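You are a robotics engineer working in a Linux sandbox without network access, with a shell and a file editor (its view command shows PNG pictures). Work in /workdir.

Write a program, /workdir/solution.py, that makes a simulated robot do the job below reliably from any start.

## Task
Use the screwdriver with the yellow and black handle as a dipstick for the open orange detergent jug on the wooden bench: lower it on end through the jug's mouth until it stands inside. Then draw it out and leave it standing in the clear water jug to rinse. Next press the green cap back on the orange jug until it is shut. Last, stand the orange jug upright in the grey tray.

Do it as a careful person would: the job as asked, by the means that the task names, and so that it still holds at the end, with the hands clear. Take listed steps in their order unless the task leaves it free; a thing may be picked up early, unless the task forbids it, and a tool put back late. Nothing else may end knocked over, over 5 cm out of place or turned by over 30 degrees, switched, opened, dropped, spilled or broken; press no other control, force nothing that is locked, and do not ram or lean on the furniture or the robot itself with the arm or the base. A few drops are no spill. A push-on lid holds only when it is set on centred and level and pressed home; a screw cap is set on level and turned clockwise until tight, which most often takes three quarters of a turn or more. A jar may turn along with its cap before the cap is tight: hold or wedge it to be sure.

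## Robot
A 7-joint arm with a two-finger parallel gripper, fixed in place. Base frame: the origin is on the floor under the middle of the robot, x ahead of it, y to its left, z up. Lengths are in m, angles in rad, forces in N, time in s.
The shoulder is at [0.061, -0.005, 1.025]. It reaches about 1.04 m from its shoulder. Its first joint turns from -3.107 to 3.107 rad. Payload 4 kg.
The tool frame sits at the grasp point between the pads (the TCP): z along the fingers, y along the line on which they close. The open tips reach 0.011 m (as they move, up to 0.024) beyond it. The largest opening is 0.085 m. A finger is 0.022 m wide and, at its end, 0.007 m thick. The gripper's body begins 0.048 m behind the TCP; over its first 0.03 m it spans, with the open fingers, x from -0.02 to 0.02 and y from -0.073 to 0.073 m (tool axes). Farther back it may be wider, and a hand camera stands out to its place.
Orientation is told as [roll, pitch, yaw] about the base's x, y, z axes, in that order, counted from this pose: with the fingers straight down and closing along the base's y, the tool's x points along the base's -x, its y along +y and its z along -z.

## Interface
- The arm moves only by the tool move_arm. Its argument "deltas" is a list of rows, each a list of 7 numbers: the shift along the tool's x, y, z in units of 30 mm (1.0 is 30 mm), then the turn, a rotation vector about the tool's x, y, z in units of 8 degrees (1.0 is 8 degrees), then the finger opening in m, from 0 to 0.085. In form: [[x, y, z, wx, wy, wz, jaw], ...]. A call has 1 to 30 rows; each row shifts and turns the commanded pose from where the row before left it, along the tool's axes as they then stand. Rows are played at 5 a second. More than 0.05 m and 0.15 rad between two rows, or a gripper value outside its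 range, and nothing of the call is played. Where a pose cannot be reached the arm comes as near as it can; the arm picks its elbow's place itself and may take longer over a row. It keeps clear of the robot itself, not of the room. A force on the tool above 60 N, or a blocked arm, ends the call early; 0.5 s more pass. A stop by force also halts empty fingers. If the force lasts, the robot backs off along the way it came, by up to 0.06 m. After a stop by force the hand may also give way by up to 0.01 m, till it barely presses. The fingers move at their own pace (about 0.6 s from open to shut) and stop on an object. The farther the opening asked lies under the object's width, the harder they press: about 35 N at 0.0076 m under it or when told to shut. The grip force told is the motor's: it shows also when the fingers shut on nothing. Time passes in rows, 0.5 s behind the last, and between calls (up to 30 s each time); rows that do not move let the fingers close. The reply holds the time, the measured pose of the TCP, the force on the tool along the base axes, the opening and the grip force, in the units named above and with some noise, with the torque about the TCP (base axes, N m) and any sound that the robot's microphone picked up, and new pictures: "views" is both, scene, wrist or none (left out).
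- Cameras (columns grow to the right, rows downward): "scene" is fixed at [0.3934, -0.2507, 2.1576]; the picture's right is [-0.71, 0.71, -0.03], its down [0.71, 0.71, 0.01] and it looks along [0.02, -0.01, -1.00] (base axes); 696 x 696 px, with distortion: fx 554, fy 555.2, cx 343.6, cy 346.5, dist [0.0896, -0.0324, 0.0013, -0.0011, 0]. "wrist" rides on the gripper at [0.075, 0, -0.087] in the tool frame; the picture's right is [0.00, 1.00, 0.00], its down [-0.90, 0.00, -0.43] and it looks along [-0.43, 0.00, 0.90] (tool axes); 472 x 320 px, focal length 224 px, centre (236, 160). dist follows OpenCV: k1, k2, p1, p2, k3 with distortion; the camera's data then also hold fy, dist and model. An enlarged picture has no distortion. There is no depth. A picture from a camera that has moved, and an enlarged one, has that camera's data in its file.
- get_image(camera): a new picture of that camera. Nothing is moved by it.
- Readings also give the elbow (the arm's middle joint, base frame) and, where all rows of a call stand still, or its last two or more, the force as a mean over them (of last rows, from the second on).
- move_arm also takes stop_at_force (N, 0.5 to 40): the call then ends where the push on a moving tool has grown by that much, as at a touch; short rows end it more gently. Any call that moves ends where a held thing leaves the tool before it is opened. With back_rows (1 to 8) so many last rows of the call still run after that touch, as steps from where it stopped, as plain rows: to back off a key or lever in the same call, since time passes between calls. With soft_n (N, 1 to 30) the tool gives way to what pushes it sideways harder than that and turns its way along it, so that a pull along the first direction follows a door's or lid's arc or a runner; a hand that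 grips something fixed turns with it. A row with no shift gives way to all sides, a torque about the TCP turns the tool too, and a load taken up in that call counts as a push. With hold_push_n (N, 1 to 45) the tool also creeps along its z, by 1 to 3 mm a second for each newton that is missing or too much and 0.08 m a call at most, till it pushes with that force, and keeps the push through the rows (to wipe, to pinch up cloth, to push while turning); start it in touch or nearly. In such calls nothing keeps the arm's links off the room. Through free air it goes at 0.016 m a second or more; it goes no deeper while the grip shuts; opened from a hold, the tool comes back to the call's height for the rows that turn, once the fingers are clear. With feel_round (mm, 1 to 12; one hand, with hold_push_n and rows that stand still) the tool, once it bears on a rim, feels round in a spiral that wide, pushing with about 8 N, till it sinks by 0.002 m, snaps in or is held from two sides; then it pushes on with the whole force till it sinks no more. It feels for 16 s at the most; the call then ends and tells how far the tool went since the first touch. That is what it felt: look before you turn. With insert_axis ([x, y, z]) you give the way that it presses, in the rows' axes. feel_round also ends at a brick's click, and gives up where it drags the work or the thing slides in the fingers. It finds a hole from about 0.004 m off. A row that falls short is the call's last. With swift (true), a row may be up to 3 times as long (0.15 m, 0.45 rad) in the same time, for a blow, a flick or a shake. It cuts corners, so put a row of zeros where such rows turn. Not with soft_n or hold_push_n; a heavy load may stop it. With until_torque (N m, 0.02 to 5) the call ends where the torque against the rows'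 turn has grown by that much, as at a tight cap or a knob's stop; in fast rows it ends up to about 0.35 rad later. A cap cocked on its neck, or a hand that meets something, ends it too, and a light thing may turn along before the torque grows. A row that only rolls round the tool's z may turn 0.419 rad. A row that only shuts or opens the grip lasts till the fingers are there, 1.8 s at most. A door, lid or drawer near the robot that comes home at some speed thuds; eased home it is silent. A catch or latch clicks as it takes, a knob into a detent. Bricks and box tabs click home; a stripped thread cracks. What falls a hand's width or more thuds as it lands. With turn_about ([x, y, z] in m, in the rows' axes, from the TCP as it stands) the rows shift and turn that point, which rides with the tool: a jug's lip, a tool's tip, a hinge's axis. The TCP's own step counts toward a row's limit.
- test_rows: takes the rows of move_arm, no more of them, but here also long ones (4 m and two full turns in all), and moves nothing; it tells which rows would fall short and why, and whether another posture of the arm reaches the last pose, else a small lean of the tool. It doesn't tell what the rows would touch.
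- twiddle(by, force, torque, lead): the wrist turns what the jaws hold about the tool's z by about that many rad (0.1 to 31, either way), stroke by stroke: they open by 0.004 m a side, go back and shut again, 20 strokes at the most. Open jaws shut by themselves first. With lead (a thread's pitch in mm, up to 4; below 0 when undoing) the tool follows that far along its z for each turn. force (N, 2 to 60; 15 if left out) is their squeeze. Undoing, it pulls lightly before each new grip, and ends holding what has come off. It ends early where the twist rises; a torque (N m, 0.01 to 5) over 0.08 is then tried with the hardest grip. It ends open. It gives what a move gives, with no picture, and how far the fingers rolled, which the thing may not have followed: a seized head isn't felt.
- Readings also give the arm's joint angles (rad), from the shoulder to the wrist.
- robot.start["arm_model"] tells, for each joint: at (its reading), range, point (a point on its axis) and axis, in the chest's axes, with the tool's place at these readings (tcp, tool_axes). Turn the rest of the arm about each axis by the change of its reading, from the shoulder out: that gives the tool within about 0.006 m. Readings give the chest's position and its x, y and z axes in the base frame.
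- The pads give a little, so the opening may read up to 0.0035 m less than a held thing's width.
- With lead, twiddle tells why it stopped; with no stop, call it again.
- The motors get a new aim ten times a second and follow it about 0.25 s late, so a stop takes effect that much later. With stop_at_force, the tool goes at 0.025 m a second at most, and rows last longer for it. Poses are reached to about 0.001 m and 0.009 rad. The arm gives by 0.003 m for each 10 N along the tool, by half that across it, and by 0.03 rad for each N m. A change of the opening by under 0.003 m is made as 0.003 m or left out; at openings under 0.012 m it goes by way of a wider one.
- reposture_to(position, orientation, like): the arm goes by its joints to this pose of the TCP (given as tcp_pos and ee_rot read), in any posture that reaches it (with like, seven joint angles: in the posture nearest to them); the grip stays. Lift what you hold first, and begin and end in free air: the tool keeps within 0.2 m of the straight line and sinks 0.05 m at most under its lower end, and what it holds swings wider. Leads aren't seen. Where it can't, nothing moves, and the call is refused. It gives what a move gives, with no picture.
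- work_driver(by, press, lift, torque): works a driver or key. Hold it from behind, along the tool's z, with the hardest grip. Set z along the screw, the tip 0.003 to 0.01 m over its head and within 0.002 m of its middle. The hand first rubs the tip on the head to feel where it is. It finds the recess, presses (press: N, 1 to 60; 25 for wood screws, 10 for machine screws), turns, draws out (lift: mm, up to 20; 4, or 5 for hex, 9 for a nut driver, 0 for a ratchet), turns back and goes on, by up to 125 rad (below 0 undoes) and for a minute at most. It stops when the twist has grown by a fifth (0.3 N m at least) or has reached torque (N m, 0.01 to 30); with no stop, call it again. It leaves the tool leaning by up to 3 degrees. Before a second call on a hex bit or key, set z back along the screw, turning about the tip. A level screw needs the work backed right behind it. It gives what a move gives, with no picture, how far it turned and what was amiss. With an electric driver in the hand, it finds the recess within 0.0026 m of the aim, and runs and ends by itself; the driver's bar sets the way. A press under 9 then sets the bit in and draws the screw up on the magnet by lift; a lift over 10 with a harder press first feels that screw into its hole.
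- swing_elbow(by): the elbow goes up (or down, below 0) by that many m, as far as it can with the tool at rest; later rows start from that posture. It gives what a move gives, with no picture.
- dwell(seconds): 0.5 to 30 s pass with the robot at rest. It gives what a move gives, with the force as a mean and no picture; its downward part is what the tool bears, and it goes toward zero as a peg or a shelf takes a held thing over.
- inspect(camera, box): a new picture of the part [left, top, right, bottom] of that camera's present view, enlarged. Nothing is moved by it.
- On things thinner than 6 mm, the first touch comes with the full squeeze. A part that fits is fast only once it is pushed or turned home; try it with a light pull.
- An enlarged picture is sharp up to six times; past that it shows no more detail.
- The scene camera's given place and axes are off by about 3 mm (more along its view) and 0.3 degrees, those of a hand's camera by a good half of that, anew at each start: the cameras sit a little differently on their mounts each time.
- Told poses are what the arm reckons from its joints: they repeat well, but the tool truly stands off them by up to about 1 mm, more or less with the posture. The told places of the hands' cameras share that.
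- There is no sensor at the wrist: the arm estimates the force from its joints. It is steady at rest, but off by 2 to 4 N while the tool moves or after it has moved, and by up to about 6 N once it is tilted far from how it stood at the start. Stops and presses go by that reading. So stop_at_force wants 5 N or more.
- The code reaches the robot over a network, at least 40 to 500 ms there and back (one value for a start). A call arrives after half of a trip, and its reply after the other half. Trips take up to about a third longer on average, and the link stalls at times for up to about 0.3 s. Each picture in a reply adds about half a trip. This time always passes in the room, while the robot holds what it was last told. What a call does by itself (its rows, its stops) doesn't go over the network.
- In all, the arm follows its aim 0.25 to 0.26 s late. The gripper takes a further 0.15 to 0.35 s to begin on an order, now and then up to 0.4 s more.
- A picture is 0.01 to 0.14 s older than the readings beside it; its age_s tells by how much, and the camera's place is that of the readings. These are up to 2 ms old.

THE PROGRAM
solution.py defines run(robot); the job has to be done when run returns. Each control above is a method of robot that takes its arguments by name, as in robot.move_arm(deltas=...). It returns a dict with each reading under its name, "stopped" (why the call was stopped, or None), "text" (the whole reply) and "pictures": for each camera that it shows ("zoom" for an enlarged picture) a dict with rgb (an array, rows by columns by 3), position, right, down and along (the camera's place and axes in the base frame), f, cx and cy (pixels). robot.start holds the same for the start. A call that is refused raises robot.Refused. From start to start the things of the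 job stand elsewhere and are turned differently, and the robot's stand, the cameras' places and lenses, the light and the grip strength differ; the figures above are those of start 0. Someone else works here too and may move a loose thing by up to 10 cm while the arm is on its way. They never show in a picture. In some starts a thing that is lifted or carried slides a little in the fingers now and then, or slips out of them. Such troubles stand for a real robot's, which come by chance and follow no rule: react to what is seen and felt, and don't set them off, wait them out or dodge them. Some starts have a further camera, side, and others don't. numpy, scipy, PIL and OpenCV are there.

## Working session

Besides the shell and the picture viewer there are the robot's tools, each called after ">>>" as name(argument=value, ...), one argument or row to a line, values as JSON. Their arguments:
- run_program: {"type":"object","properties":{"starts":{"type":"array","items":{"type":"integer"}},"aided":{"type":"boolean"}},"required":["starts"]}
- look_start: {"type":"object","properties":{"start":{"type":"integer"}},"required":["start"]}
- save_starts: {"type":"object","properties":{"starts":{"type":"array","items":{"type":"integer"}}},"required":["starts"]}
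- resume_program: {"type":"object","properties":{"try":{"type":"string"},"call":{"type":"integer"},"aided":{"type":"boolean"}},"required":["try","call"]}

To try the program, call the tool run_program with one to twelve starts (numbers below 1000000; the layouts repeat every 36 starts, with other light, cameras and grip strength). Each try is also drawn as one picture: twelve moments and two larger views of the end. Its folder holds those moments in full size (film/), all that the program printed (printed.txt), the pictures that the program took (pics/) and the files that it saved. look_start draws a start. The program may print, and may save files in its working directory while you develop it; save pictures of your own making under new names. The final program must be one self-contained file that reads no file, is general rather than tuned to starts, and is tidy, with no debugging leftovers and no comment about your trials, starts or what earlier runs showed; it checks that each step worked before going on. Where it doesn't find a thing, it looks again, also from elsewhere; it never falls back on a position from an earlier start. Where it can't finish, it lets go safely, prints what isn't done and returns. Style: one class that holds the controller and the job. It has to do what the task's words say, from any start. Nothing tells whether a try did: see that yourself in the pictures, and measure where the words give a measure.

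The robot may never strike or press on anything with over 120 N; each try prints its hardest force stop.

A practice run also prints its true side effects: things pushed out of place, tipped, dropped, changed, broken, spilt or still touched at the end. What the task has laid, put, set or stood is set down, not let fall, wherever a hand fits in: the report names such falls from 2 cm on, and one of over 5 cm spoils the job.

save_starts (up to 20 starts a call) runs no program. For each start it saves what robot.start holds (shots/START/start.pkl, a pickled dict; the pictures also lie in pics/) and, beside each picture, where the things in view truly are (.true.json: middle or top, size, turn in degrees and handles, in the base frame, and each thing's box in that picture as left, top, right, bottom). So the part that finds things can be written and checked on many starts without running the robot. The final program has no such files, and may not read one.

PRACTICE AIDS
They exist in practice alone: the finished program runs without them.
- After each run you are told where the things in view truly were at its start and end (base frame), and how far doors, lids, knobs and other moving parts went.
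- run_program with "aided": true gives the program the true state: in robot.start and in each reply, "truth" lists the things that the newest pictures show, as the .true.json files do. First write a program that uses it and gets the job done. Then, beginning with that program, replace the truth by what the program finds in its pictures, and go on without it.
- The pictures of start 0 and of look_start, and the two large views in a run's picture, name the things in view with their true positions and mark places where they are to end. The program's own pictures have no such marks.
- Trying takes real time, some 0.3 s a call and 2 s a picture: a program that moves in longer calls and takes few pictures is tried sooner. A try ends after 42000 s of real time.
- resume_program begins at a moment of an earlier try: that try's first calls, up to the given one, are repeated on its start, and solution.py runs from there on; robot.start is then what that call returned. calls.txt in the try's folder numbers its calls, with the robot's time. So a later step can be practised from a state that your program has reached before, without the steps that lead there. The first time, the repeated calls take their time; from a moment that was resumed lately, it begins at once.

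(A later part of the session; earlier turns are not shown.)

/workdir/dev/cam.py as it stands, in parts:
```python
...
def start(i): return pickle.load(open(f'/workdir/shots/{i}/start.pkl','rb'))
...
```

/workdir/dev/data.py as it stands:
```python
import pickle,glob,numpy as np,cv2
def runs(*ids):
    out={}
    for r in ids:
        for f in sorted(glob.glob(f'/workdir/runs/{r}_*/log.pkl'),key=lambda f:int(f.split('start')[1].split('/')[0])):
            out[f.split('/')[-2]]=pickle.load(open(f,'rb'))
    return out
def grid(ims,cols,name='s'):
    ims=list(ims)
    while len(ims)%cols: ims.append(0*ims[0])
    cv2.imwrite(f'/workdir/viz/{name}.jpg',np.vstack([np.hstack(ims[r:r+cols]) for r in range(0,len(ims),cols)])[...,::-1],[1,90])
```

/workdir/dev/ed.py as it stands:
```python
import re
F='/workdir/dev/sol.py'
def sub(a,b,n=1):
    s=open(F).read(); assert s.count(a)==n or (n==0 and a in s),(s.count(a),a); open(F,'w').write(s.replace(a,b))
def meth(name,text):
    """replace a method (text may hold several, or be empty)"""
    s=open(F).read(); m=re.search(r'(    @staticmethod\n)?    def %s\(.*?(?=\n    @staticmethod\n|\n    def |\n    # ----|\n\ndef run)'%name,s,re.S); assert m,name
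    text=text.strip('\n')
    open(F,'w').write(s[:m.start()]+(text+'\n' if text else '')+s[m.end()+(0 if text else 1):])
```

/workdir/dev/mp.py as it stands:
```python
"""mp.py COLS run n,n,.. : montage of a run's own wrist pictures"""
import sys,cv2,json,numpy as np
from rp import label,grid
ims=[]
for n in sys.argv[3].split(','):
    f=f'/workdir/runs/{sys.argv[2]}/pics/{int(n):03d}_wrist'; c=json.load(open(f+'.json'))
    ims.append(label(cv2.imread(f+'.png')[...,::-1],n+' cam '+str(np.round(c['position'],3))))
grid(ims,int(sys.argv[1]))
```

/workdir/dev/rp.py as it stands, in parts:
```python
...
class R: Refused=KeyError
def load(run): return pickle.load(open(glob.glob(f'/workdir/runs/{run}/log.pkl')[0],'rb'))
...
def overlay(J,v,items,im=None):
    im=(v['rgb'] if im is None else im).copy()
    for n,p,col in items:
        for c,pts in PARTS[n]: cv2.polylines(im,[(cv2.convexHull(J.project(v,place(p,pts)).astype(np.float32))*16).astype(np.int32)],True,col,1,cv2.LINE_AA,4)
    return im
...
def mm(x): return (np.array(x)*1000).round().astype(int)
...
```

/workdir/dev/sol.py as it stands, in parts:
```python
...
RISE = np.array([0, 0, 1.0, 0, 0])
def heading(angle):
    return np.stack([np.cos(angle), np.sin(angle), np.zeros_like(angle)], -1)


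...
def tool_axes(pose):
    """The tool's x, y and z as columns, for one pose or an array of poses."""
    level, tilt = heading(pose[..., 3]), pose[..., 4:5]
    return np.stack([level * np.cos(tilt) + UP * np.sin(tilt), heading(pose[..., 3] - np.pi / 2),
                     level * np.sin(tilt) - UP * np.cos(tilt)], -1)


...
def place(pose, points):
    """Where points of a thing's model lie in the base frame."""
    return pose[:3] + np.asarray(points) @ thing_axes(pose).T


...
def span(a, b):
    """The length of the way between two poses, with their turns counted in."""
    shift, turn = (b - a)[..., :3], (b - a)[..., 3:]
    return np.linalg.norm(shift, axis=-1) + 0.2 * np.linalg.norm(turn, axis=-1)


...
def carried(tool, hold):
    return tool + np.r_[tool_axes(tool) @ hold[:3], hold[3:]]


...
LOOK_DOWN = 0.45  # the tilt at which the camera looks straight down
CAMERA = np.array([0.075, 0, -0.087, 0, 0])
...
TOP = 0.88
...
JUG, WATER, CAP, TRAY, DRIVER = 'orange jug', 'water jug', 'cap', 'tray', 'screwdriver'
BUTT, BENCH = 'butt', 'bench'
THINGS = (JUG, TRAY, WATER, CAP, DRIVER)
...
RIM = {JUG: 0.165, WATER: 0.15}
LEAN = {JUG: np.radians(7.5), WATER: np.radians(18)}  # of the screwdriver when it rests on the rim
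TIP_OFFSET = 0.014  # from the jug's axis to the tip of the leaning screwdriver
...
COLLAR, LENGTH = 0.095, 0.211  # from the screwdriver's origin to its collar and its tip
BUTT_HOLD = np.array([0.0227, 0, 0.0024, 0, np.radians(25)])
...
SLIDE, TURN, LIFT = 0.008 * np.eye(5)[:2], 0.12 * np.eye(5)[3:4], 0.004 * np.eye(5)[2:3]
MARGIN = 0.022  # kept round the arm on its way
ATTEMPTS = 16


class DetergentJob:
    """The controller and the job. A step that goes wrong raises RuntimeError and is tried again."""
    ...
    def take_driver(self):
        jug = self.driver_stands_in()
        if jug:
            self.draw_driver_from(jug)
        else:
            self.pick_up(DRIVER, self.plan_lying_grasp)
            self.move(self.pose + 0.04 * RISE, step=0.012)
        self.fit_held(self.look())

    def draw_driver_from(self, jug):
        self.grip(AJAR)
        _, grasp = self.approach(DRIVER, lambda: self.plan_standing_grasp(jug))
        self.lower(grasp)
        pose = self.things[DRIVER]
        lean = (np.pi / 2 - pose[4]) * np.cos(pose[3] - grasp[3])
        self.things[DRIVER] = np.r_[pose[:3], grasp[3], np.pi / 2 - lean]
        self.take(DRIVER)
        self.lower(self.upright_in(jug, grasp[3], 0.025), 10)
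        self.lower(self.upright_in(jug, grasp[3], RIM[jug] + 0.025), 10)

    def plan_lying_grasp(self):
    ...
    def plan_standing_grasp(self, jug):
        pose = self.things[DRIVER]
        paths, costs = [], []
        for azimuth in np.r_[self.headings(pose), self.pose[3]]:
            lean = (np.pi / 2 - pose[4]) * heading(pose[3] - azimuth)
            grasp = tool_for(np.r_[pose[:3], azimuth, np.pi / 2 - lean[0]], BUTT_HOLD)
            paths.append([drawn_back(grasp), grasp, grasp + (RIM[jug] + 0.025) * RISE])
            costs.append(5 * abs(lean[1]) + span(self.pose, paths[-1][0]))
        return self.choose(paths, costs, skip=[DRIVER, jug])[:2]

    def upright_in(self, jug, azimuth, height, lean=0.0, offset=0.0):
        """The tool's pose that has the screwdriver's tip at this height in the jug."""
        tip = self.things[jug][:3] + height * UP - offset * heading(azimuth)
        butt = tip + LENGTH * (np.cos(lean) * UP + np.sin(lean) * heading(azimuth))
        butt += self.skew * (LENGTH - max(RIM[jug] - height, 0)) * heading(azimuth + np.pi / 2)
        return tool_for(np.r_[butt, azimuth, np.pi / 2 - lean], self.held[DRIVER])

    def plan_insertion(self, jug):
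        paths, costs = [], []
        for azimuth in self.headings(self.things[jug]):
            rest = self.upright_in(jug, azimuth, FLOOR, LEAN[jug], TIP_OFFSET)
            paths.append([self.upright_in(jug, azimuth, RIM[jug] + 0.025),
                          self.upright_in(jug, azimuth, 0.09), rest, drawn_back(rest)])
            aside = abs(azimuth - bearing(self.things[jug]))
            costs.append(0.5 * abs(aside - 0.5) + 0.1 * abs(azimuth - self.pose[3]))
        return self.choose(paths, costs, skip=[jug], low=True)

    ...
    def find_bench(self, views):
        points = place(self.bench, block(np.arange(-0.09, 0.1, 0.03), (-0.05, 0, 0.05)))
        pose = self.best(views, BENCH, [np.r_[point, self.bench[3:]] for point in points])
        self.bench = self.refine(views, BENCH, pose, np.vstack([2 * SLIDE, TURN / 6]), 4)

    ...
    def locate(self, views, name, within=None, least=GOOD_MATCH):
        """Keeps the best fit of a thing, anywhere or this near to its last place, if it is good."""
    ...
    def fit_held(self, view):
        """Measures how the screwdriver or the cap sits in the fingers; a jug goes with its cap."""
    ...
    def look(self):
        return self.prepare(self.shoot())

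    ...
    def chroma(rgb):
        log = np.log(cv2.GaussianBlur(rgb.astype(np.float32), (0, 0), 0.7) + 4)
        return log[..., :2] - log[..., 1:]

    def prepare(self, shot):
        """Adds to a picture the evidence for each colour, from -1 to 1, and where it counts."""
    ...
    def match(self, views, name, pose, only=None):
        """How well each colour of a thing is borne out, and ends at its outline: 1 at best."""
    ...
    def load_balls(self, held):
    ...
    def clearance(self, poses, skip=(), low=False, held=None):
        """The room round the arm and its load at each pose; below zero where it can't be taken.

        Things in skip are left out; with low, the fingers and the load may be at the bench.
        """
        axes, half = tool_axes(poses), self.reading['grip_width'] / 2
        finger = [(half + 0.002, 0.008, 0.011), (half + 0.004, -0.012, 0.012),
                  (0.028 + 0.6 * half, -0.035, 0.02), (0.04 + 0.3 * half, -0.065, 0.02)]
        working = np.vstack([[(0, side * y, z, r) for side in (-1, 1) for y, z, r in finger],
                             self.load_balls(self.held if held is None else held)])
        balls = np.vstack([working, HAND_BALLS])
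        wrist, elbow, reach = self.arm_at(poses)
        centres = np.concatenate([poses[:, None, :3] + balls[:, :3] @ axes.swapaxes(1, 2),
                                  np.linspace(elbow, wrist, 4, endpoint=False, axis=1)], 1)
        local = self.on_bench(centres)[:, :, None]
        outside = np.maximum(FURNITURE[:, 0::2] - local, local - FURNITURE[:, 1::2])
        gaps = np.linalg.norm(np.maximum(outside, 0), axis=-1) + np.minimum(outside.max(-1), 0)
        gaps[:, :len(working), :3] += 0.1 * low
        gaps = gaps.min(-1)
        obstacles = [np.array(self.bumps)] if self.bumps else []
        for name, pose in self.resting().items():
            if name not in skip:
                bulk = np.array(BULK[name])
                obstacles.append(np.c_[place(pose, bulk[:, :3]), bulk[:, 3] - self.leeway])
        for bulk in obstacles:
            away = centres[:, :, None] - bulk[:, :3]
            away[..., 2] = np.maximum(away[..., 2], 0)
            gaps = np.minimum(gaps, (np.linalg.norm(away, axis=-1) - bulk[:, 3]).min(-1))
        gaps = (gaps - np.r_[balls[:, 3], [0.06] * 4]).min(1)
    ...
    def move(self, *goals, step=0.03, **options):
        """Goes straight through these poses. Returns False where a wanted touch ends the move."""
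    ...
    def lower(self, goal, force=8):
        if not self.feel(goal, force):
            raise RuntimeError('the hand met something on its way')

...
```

View /workdir/runs/045_start125/film.png

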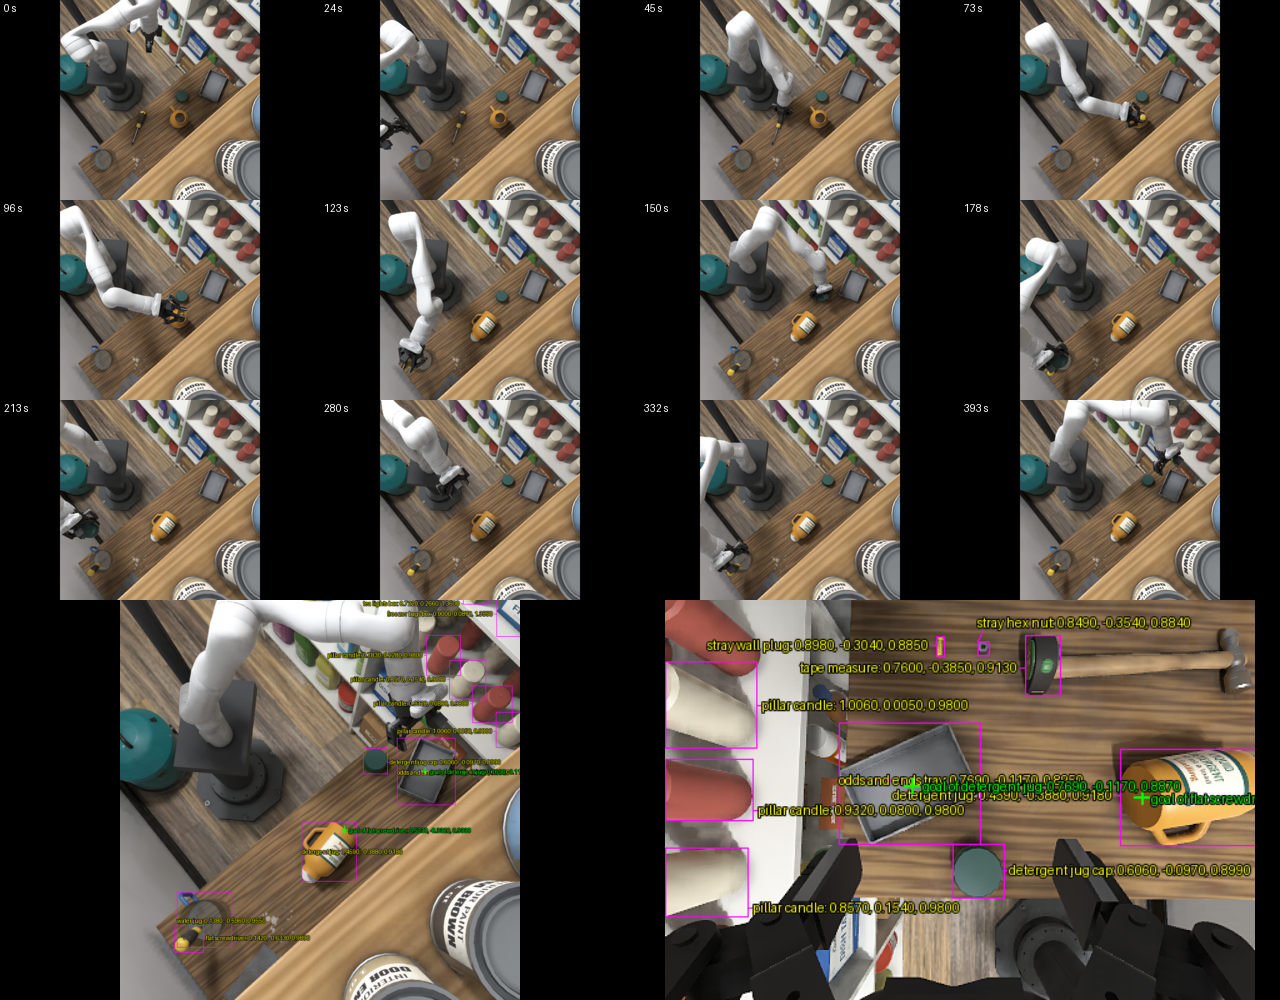

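```bash
cd /workdir; sed -n 18,60p runs/045_start125/calls.txt | tr '\n' ';'; cd dev; timeout 100 python mp.py 3 045_start125 21,26,29,32,43,47; cat /workdir/runs/045_start125/pics/032_wrist.json | head -c 600
```

```text
18 45.3 s move_arm;19 46.9 s move_arm;20 47.7 s move_arm;21 52.8 s move_arm;22 53.6 s move_arm;23 58.1 s move_arm;24 59.0 s move_arm;25 60.0 s move_arm;26 60.9 s move_arm;27 61.7 s move_arm;28 66.5 s move_arm;29 70.0 s move_arm;30 73.3 s move_arm;31 74.5 s move_arm;32 76.3 s move_arm;33 77.2 s move_arm;34 78.4 s move_arm;35 79.2 s move_arm;36 80.0 s move_arm;37 84.2 s move_arm;38 86.2 s move_arm;39 88.9 s move_arm;40 95.6 s move_arm;41 97.0 s move_arm;42 97.9 s move_arm;43 105.1 s move_arm;44 108.0 s move_arm;45 109.5 s swing_elbow;46 110.4 s move_arm;47 115.2 s move_arm;48 116.0 s move_arm;49 117.1 s move_arm;50 118.0 s move_arm;51 118.8 s move_arm;52 123.1 s move_arm;53 127.5 s move_arm;54 131.4 s move_arm;55 132.9 s move_arm;56 134.7 s move_arm;57 135.6 s move_arm;58 140.7 s move_arm;59 141.5 s move_arm;60 143.2 s move_arm;{"position": [0.4979, -0.3435, 1.3693], "right": [-0.096, -0.9953, -0.0036], "down": [-0.777, 0.0771, -0.6248], "along": [0.6222, -0.0571, -0.7808], "f": 224.5, "cx": 236.0, "cy": 160.0, "age_s": 0.029}
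```

View /workdir/viz/s.jpg

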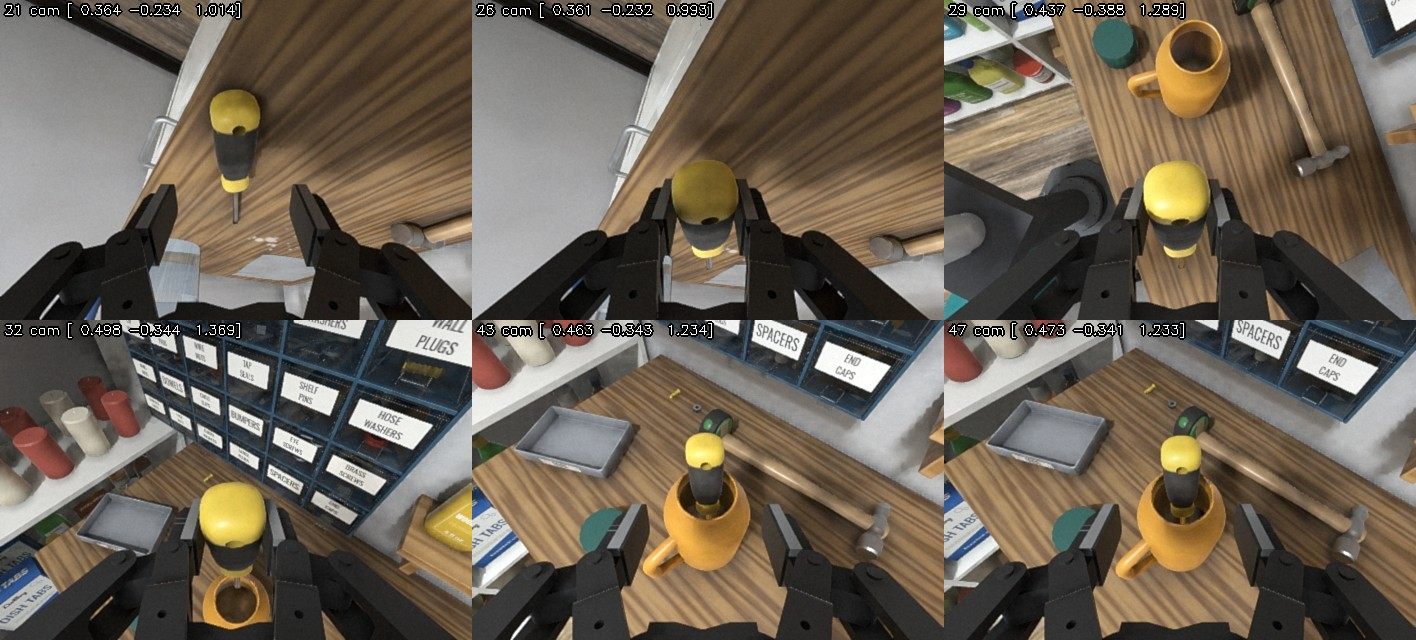

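```bash
cd /workdir/dev; timeout 100 python mp.py 2 045_start125 32,55,60,63; ls ../runs/045_start125/film
```

```text
00_0s.png
01_24s.png
02_45s.png
03_73s.png
04_96s.png
05_123s.png
06_150s.png
07_178s.png
08_213s.png
09_280s.png
10_332s.png
11_393s.png
```

View /workdir/viz/s.jpg

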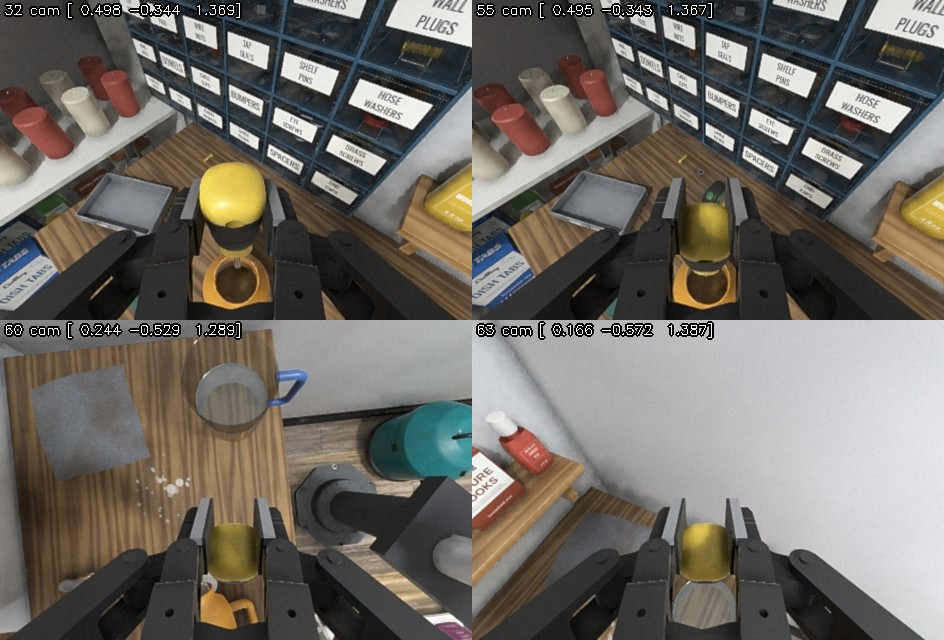

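```bash
cd /workdir; cat dev/rp.py; cat dev/x7.py; cat dev/x7.json
```

```text
"""replay helpers for logs written by dbg.py"""
import sys,glob,pickle,copy,time,numpy as np,cv2,sol
from sol import *
from data import grid
np.set_printoptions(precision=3,suppress=True,linewidth=220)
class R: Refused=KeyError
def load(run): return pickle.load(open(glob.glob(f'/workdir/runs/{run}/log.pkl')[0],'rb'))
def runs(pat): return sorted((f.split('/')[-2] for f in glob.glob(f'/workdir/runs/{pat}*/log.pkl')),key=lambda k:(k[:3],int(k.split('start')[1])))
def at(L,i):
    e=L[i]; r=R(); r.start=e['reading']; J=DetergentJob(r)
    for k,v in copy.deepcopy(e['state']).items(): setattr(J,k,v)
    if J.wood is None: J.wood=next(x['state']['wood'] for x in L if x['state']['wood'] is not None)
    return J,J.prepare(e['shot']),e['T']
def overlay(J,v,items,im=None):
    im=(v['rgb'] if im is None else im).copy()
    for n,p,col in items:
        for c,pts in PARTS[n]: cv2.polylines(im,[(cv2.convexHull(J.project(v,place(p,pts)).astype(np.float32))*16).astype(np.int32)],True,col,1,cv2.LINE_AA,4)
    return im
def emap(v,*cs): return np.clip(128+127*np.dstack([v['evidence'][...,CODE[c]] for c in cs]),0,255).astype(np.uint8)
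def mm(x): return (np.array(x)*1000).round().astype(int)
def label(im,t):
    im=np.ascontiguousarray(im); cv2.putText(im,t,(4,14),0,.45,(0,0,0),3); cv2.putText(im,t,(4,14),0,.45,(255,255,255),1); return im
if __name__=='__main__':  # rp.py COLS run:i,j,k ...  (belief red, truth green)
    ims=[]
    for a in sys.argv[2:]:
        run,ids=a.split(':'); L=load(run)
        for i in map(int,ids.split(',')):
            J,v,T=at(L,i); S=L[min(i+1,len(L)-1)]['state']
            ims.append(label(overlay(J,v,[(n,p,(255,0,0)) for n,p in {**J.things,**v['held']}.items()]),f'{run} {i} '+L[i]['tag'][-40:]))
    grid(ims,int(sys.argv[1]))
"""resume an unlogged try while it carries the jug; the belief is made from that try's pictures"""
from dbg import *
import dbg,json
def shot(run,n):
    f=f'/workdir/runs/{run}/pics/{int(n):03d}_wrist'; c=json.load(open(f+'.json'))
    return dict({k:np.array(v) if isinstance(v,list) else v for k,v in c.items()},rgb=cv2.imread(f+'.png')[...,::-1].copy(),opening=.085,held={})
def believe(s,run,first,tray,jug,cap,late):
    S=[shot(run,n) for n in first]; s.wood=np.median(s.chroma(S[1]['rgb'])[60:170,100:380],(0,1)); V=[s.prepare(x) for x in S]; s.find_bench(V)
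    for n in THINGS: s.locate(V,n)
    s.shut=s.dipped=s.rinsing=True
    s.locate([s.prepare(shot(run,cap))],CAP); s.locate([s.prepare(shot(run,jug))],JUG); s.locate([s.prepare(shot(run,tray))],TRAY)
    V=[s.prepare(shot(run,n)) for n in late]; s.locate(V,WATER,.2); s.locate(V,DRIVER); s.things[JUG][:2]=s.things[CAP][:2]
C=json.load(open('/workdir/dev/x7.json'))
class X(Dbg):
    def run(s):
        believe(s,*C); s.jaw=0; print(s.things)
        grasp=np.r_[s.things[CAP][:2],TOP+SEAT+CAP_GRIP,s.pose[3:]]; s.things[CAP]=facing(s.things[CAP],s.pose[3])
        s.held={n:hold_on(grasp,s.things[n]) for n in (CAP,JUG)}; s.level=True
        try:
            s.set_down(s.carry_to_tray(),OPEN); s.move(s.pose+.06*RISE); s.stowed=True
        except RuntimeError as e: print('T',e)
        super().run()
def run(robot): dbg.run(robot,X)
["030_start101",[4,6,9],143,145,147,[170,172,174]]
```

```bash
cd /workdir; cat > /tmp/q.py <<'E'
import glob,re,numpy as np
for f in sorted(glob.glob('runs/0[123]*/log.txt')):
    if f.startswith('runs/034') : continue
    last=None;t0=None
    for l in open(f):
        p=l.split()
        if ' grip 0 ' in l: last=None;t0=float(p[0])
        m=re.match(r'(\d+)\s+held (\w+) \[(.*?)\] (\S+)',l)
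        if m:
            h=np.array(m[3].split(),float)
            ref=last if last is not None else None
            if ref is not None and np.linalg.norm(h-ref[0])>5: print(f[5:-8],m[2],'t-grip %s..%s'%(ref[1]-t0,float(m[1])-t0),ref[0],h,ref[2],m[4])
            if ref is None and m[2]=='screwdriver' and np.linalg.norm(h-(22.7,0,2.4))>7: print(f[5:-8],m[2],'first',float(m[1])-t0,h,m[4])
            last=(h,float(m[1]),m[4])
        if 'slipped' in l and not f.startswith('runs/037'): print(f[5:-8],'   SLIP',float(p[0])-t0,l.strip()[-50:])
E
timeout 100 python /tmp/q.py
```

```text
010_start16 screwdriver first 12.0 [22.  2. -5.] 40.5
011_start15 screwdriver first 12.0 [22. -4. -4.] 26.7
011_start15 screwdriver t-grip 12.0..18.0 [22. -4. -4.] [19. -3.  0.] 26.7 25.6
011_start18 screwdriver t-grip 9.0..14.0 [23.  2.  4.] [24.  2. -1.] 24.4 26.1
011_start19 cap t-grip 1.0..8.0 [-13.   2.  27.] [-10.   1.  22.] -26.9 -25.1
012_start22 screwdriver t-grip 11.0..18.0 [19.  0. -1.] [12. -2.  1.] 26.4 32.7
012_start23 screwdriver t-grip 3.0..9.0 [18.  2.  7.] [22.  2.  3.] 24.4 25.0
012_start23    SLIP 8.0 he cap and the orange jug slipped from the fingers
012_start23    SLIP 5.0 he cap and the orange jug slipped from the fingers
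012_start24 screwdriver first 4.0 [19.  2.  9.] 24.4
012_start25    SLIP 5.0  Trouble: the screwdriver slipped from the fingers
012_start25 screwdriver first 3.0 [18. -3.  9.] 25.0
012_start25 screwdriver t-grip 3.0..15.0 [18. -3.  9.] [21.  0. -1.] 25.0 27.3
012_start25    SLIP 4.0  Trouble: the screwdriver slipped from the fingers
012_start27 screwdriver first 3.0 [18.  2.  8.] 24.4
012_start27 screwdriver t-grip 3.0..8.0 [18.  2.  8.] [23.  1.  3.] 24.4 25.0
012_start28 screwdriver t-grip 2.0..9.0 [20. -4.  6.] [23. -2.  0.] 24.4 25.0
012_start28 screwdriver t-grip 30.0..35.0 [21.  0.  2.] [13.  1.  4.] 25.0 30.1Traceback (most recent call last):
  File "/tmp/q.py", line 12, in <module>
    if ref is not None and np.linalg.norm(h-ref[0])>5: print(f[5:-8],m[2],'t-grip %s..%s'%(ref[1]-t0,float(m[1])-t0),ref[0],h,ref[2],m[4])
                                                                                           ~~~~~~^~~
TypeError: unsupported operand type(s) for -: 'float' and 'NoneType'
```

```bash
cd /workdir; sed -i 's/last=None;t0=None/last=None;t0=0/; s/>5: print/>7: print/; s/)>7: print(f\[5:-8\],m\[2\],.first/)>9: print(f[5:-8],m[2],"first"+'"'"'/' /tmp/q.py; timeout 100 python /tmp/q.py | grep -v "^01[012]"; cat > dev/off.py <<'E'
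"""belief from an unlogged try's pictures"""
from rp import *
import json
def shot(run,n,opening=.085,held={}):
    f=f'/workdir/runs/{run}/pics/{int(n):03d}_wrist'; c=json.load(open(f+'.json'))
    return dict({k:np.array(v) if isinstance(v,list) else v for k,v in c.items()},rgb=cv2.imread(f+'.png')[...,::-1].copy(),opening=opening,held=held)
S0=pickle.load(open('/workdir/shots/0/start.pkl','rb'))
def job(run,first):
    r=R(); r.start=S0; J=DetergentJob(r)
    S=[shot(run,n) for n in first]; J.wood=np.median(J.chroma(S[1]['rgb'])[60:170,100:380],(0,1)); V=[J.prepare(x) for x in S]; J.find_bench(V)
    for n in THINGS: J.locate(V,n)
    return J
def pose_of(s):
    y=s['right']; az=np.arctan2(y[0],-y[1]); a=s['along']; tilt=np.arctan2(a@heading(az),-a[2])+LOOK_DOWN
    p=np.r_[0,0,0,az,tilt]; p[:3]=s['position']-tool_axes(p)@CAMERA[:3]; return p
E
cat > /tmp/r.py <<'E'
import sys; sys.path.insert(0,'/workdir/dev')
from off import *
run='045_start125'; J=job(run,(8,10,14)); print(J.things)
ims=[]
J.held={DRIVER:BUTT_HOLD.copy()}
for n in (32,55,60,63):
    s=shot(run,n,.033); J.pose=pose_of(s); s['held']={DRIVER:carried(J.pose,J.held[DRIVER])}; v=J.prepare(s); J.fit_held(v)
    p=carried(J.pose,J.held[DRIVER]); print(n,mm(J.held[DRIVER][:3]),np.degrees(J.held[DRIVER][4]),'tip',place(p,(-LENGTH,0,0))-(0,0,TOP+RIM[JUG]),J.match([v],BUTT,p,'yellow'))
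    ims.append(overlay(J,v,[(DRIVER,p,(255,0,0))]))
grid(ims,2)
E
timeout 200 python /tmp/r.py
```

```text
013_start22 cap t-grip 174.0..188.0 [-15.  -1.  18.] [-21.  -1.  13.] -34.4 -34.4
{'orange jug': array([ 0.558, -0.353,  0.88 ,  2.214,  0.   ]), 'tray': array([ 0.768, -0.118,  0.88 ,  1.212,  0.   ]), 'water jug': array([ 0.155, -0.608,  0.88 ,  2.375,  0.   ]), 'cap': array([ 0.575, -0.204,  0.88 ,  0.   ,  0.   ]), 'screwdriver': array([ 0.344, -0.317,  0.895,  1.316,  0.   ])}
32 [21 -2  1] 26.71887338539256 tip [ 0.558 -0.347  0.027] 0.963349211836546
55 [-10  -2   8] 27.86478897565428 tip [ 0.557 -0.345 -0.005] 0.866356341523319
60 [-12  -1  10] 27.86478897565428 tip [ 0.37  -0.43  -0.052] 0.8797308934549818
63 [-16  -1  14] 27.86478897565428 tip [ 0.152 -0.61   0.003] 0.8765518936243925Traceback (most recent call last):
  File "/tmp/q.py", line 15, in <module>
    if 'slipped' in l and not f.startswith('runs/037'): print(f[5:-8],'   SLIP',float(p[0])-t0,l.strip()[-50:])
                                                                                ~~~~~^^^^^^
ValueError: could not convert string to float: 'raise'
```

View /workdir/viz/s.jpg

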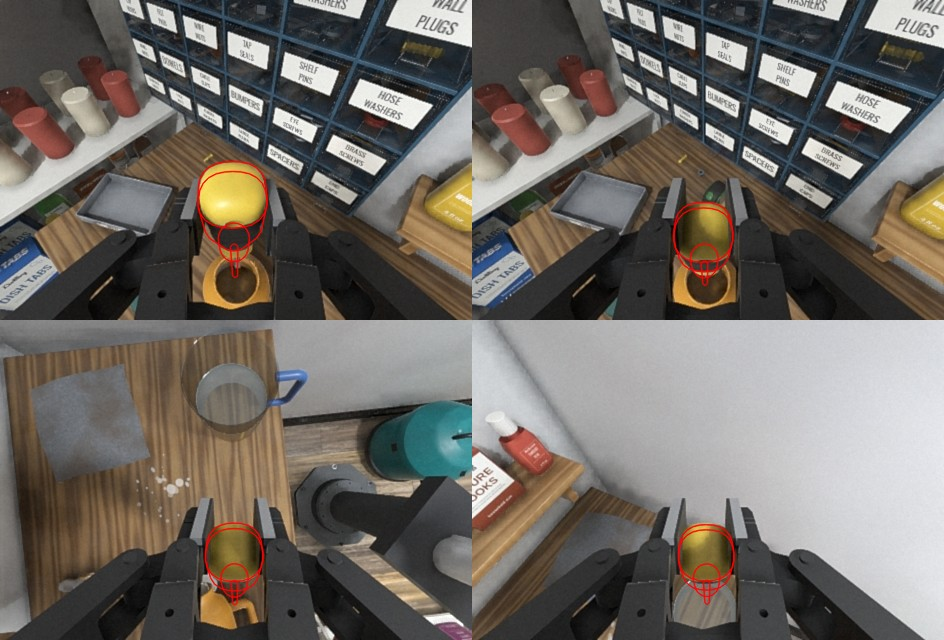

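```bash
cd /workdir; cat > /tmp/e.py <<'E'
import sys; sys.path.insert(0,'/workdir/dev')
from ed import *
sub("""MARGIN = 0.022  # kept round the arm on its way
""","""MARGIN = 0.022  # kept round the arm on its way
SAG = 0.025  # more room kept under a load, which may slide down in the fingers
""")
sub("""LEAN = {JUG""","""OVER_RIM = 0.05  # height over the rim at which the screwdriver's tip comes and goes
LEAN = {JUG""")
sub("""            self.move(self.pose + 0.04 * RISE, step=0.012)
        self.fit_held(self.look())
""","""            self.move(self.pose + 0.04 * RISE, step=0.012)
            self.fit_held(self.look())
""")
sub("""        self.lower(self.upright_in(jug, grasp[3], RIM[jug] + 0.025), 10)
""","""        for _ in range(3):  # once more for each slide in the fingers
            self.lower(self.upright_in(jug, grasp[3], RIM[jug] + OVER_RIM), 10)
            hold = self.held[DRIVER]
            self.fit_held(self.look())
            if span(hold[:3], self.held[DRIVER][:3]) < 0.012:
                break
""".replace("span(hold[:3], self.held[DRIVER][:3])","np.linalg.norm((hold - self.held[DRIVER])[:3])"))
sub("grasp + (RIM[jug] + 0.025) * RISE]","grasp + (RIM[jug] + OVER_RIM) * RISE]")
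sub("paths.append([self.upright_in(jug, azimuth, RIM[jug] + 0.025),","paths.append([self.upright_in(jug, azimuth, RIM[jug] + OVER_RIM),")
sub("""        working = np.vstack([[(0, side * y, z, r) for side in (-1, 1) for y, z, r in finger],
                             self.load_balls(self.held if held is None else held)])
""","""        load = self.load_balls(self.held if held is None else held)
        working = np.vstack([load, [(0, side * y, z, r) for side in (-1, 1) for y, z, r in finger]])
""")
sub("""        gaps = gaps.min(-1)
""","""        gaps = gaps.min(-1)
        centres[:, :len(load), 2] -= SAG
""")
E
timeout 60 python /tmp/e.py; diff dev/sol_v11.py dev/sol.py; awk 'length>100' dev/sol.py; cat dev/fake.py
```

```text
166a167
> OVER_RIM = 0.05  # height over the rim at which the screwdriver's tip comes and goes
223a225
> SAG = 0.025  # more room kept under a load, which may slide down in the fingers
342c344
<         self.fit_held(self.look())
---
>             self.fit_held(self.look())
353c355,360
<         self.lower(self.upright_in(jug, grasp[3], RIM[jug] + 0.025), 10)
---
>         for _ in range(3):  # once more for each slide in the fingers
>             self.lower(self.upright_in(jug, grasp[3], RIM[jug] + OVER_RIM), 10)
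>             hold = self.held[DRIVER]
>             self.fit_held(self.look())
>             if np.linalg.norm((hold - self.held[DRIVER])[:3]) < 0.012:
>                 break
388c395
<             paths.append([drawn_back(grasp), grasp, grasp + (RIM[jug] + 0.025) * RISE])
---
>             paths.append([drawn_back(grasp), grasp, grasp + (RIM[jug] + OVER_RIM) * RISE])
403c410
<             paths.append([self.upright_in(jug, azimuth, RIM[jug] + 0.025),
---
>             paths.append([self.upright_in(jug, azimuth, RIM[jug] + OVER_RIM),
1138,1139c1145,1146
<         working = np.vstack([[(0, side * y, z, r) for side in (-1, 1) for y, z, r in finger],
<                              self.load_balls(self.held if held is None else held)])
---
>         load = self.load_balls(self.held if held is None else held)
>         working = np.vstack([load, [(0, side * y, z, r) for side in (-1, 1) for y, z, r in finger]])
1148a1156
>         centres[:, :len(load), 2] -= SAG
"""planning test with a kinematic stub and true poses"""
import os,sys,json,time,numpy as np,cam,importlib
sol=importlib.import_module(os.environ.get('SOL','sol')); globals().update(vars(sol)|{'__name__':__name__})
np.set_printoptions(precision=3,suppress=True,linewidth=200)
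off=json.load(open('/workdir/dev/off.json'))
LAY=json.load(open('/workdir/dev/layouts.json'))
NAMES={JUG:('detergent jug',.0228),WATER:('water jug',.022),CAP:('detergent jug cap',0),TRAY:('odds and ends tray',0),DRIVER:('flat screwdriver',.104)}
def tpose(T,n):
    k,o=NAMES[n]; t=T[k]; a=np.radians(t['yaw']); p=np.array(t['centre'])-o*heading(a)
    return np.array([p[0],p[1],TOP+PATCH[n][3],a+(np.pi if n==DRIVER else 0),0])
class R:
    Refused=KeyError
class Fake(DetergentJob):
    def __init__(s,i,seed=None):
        r=R(); r.start=cam.start(i); r.start.pop('pictures'); s.first=True; super().__init__(r); s.reading=dict(r.start)
        s.T={n:tpose(LAY[str(i)],n) for n in NAMES}; u,v=off[str(i)]; s.B=np.r_[cam.uv2xy(u,.457+v),TOP,-np.pi/4,0]; s.notes=[]; s.len=0; s.minroom=1; s.carry=0; s.over=0
        if os.environ.get('CAPT'): s.T[CAP]=rested(CAP,s.T[CAP]+(0,0,0,np.random.default_rng(i).uniform(0,7),float(os.environ['CAPT'])))
        if seed is not None:
            g=np.random.default_rng(seed*100+i); s.bench=s.B
            for _ in range(200):
                n=THINGS[g.integers(5)]; p=s.T[n]+np.r_[heading(g.uniform(0,7))*g.uniform(.04,.1),g.normal()*.3,0]
                b=np.array(BULK[n]); P=place(p,b[:,:3]); L=s.on_bench(P)
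                if (L[:,0]-b[:,3]*.8).min()<0 or (L[:,0]+b[:,3]).max()>.29 or (abs(L[:,1])+b[:,3]).max()>.52: continue
                if all((apart(P[:,None],place(s.T[m],np.array(BULK[m])[:,:3]))-b[:,3:]-np.array(BULK[m])[:,3]).min()>.015 for m in THINGS if m!=n): s.T[n]=p; s.notes.append('mv '+n); break
            s.bench=BENCH_SIDE
    def rebase(s):
        if s.first: s.first=False; super().rebase()
    def move(s,*goals,**k):
        for g in goals:
            d=span(s.pose,g); s.len+=d; s.carry+=d*bool(s.held); s.track(g); s.pose=g.copy()
        s.reading.update(tcp_pos=s.pose[:3],elbow=s.arm_at(s.pose[None])[1][0]); return True
    def track(s,g):
        if not s.held: s.since=0; return
        if JUG in s.held: return
        n=int(span(s.pose,g)/.01)+1
        for p in np.linspace(s.pose,g,n+1)[1:]:
            s.since=getattr(s,'since',0)+span(s.pose,g)/n
            load=p[:3]+tool_axes(p)@s.load_balls(s.held)[:,:3].mean(0); x,y,h=s.on_bench(load)
            s.tr=getattr(s,'tr',[])+[(s.since,x,h,CAP in s.held,s.dipped)]
    def feel(s,goal,force,step=.005):
        if step<.004: s.move(goal+.013*RISE); return False
        return s.move(goal)
    def keep_elbow_up(s): pass
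    def play(s,rows,**k): return s.reading
    def grip(s,o):
        s.jaw=o; w=o or (0 if sys._getframe(1).f_code.co_name!='take' else sys._getframe(1).f_locals['width']); s.reading['grip_width']=w; return w
    def survey(s):
        for p in place(s.bench,SURVEYS[0]): s.travel(tool_for(np.r_[p,s.bench[3],.52],CAMERA))
        if not s.things: s.things=s.T; s.bench=s.B
    def look(s): pass
    def observe(s,n):
        if n==DRIVER and s.things[n][4]<1: s.things[n][4]=0
        if n==CAP and not s.cap_is_up() and CAP not in s.held: s.things[n]=rested(n,s.things[n]); s.things[n][4]=wrap(s.things[n][4])
    def update(s,*a): pass
    def fit_held(s,*a): pass
    def check_jug_follows(s,*a): pass
    def is_below(s,*a): return True
    def plan_lying_grasp(s):
        p=super().plan_lying_grasp()
        if len(p)>2: s.notes.append('shift %.2f t%.1f'%(span(p[1],p[2]),p[1][4]))
        return p
    def route(s,g,skip):
        r=super().route(g,skip)
        if len(r)>2: s.notes.append('%dvia'%(len(r)-1))
        return r
    def choose(s,paths,costs,skip=(),low=False):
        p=super().choose(paths,costs,skip,low); r=s.sweep(p,skip,low).min()
        if r<.02: s.notes.append('%s %.0f'%(sys._getframe(1).f_code.co_name,r*1000))
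        return p
    def press_cap(s): s.reading['ft_force']=[0,0,50]; super().press_cap()
if __name__=='__main__':
  sol.ATTEMPTS=1; Fake.give_up=lambda s:None
  TR=[]; seed=None if sys.argv[1]=='-' else int(sys.argv[1])
  for i in map(int,sys.argv[2:] or range(36)):
    t=time.time(); f=Fake(i,seed); f.run(); TR+=f.tr
    if f.over>.05 or f.steps_left() or os.environ.get('ALL'): print(i,'len %.1f carry %.2f over %.2f'%(f.len,f.carry,f.over),f.notes,'%.0fs'%(time.time()-t))
  TR=np.array(TR,float); r=np.exp(-np.maximum(TR[:,1],0)/(.01+.25*TR[:,2]))
  for nm,m in (('drv',TR[:,4]==0),('drv2',(TR[:,4]==1)&(TR[:,3]==0)),('cap',TR[:,3]==1)):
    e=m&(TR[:,0]<.25); print(nm,'len %.2f'%(m.sum()*.01/36),'risk all %.2f early %.2f'%(r[m].mean(),r[e].mean()),'h early %.3f'%TR[e,2].mean(),'off %.3f'%(TR[m,1]<.02).mean())
```

```bash
cd /workdir; ls runs/045_start123/pics | grep png | tr '\n' ' '; echo; ls runs/045_start134/pics | grep png | tr '\n' ' '
```

```text
000_scene.png 000_side.png 000_wrist.png 004_wrist.png 006_wrist.png 010_wrist.png 014_wrist.png 019_wrist.png 021_wrist.png 027_wrist.png 033_wrist.png 036_wrist.png 047_wrist.png 051_wrist.png 059_wrist.png 063_wrist.png 067_wrist.png 078_wrist.png 081_wrist.png 084_wrist.png 088_wrist.png 093_wrist.png 095_wrist.png 105_wrist.png 108_wrist.png 111_wrist.png 114_wrist.png 120_wrist.png 123_wrist.png 135_wrist.png 139_wrist.png 151_wrist.png 155_wrist.png 158_wrist.png 162_wrist.png 164_wrist.png 173_wrist.png 175_wrist.png 187_wrist.png 189_wrist.png 191_wrist.png 193_wrist.png 199_wrist.png 208_wrist.png 211_wrist.png 214_wrist.png 
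000_scene.png 000_side.png 000_wrist.png 004_wrist.png 006_wrist.png 010_wrist.png 013_wrist.png 018_wrist.png 031_wrist.png 036_wrist.png 041_wrist.png 045_wrist.png 049_wrist.png 061_wrist.png 065_wrist.png 073_wrist.png 076_wrist.png 078_wrist.png 089_wrist.png 092_wrist.png 096_wrist.png 100_wrist.png 109_wrist.png 115_wrist.png 118_wrist.png 120_wrist.png 124_wrist.png 126_wrist.png 135_wrist.png 137_wrist.png 149_wrist.png 151_wrist.png 155_wrist.png 157_wrist.png 163_wrist.png 172_wrist.png 175_wrist.png 178_wrist.png 
```

```bash
cd /workdir/dev; (OMP_NUM_THREADS=1 timeout 560 python fake.py - > /tmp/fa.txt 2>&1 &  OMP_NUM_THREADS=1 SOL=sol_v11 timeout 560 python fake.py - > /tmp/fb.txt 2>&1; wait); echo new; cat /tmp/fa.txt; echo old; cat /tmp/fb.txt; timeout 100 python mp.py 3 045_start123 84,88,93,95,105,108,111,114,120
```

```text
new
drv len 1.88 risk all 0.13 early 0.03 h early 0.062 off 0.021
drv2 len 1.65 risk all 0.19 early 0.11 h early 0.205 off 0.000
cap len 1.01 risk all 0.08 early 0.05 h early 0.080 off 0.000
old
drv len 1.79 risk all 0.12 early 0.03 h early 0.061 off 0.021
drv2 len 1.56 risk all 0.18 early 0.11 h early 0.204 off 0.000
cap len 1.00 risk all 0.08 early 0.04 h early 0.077 off 0.000
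```

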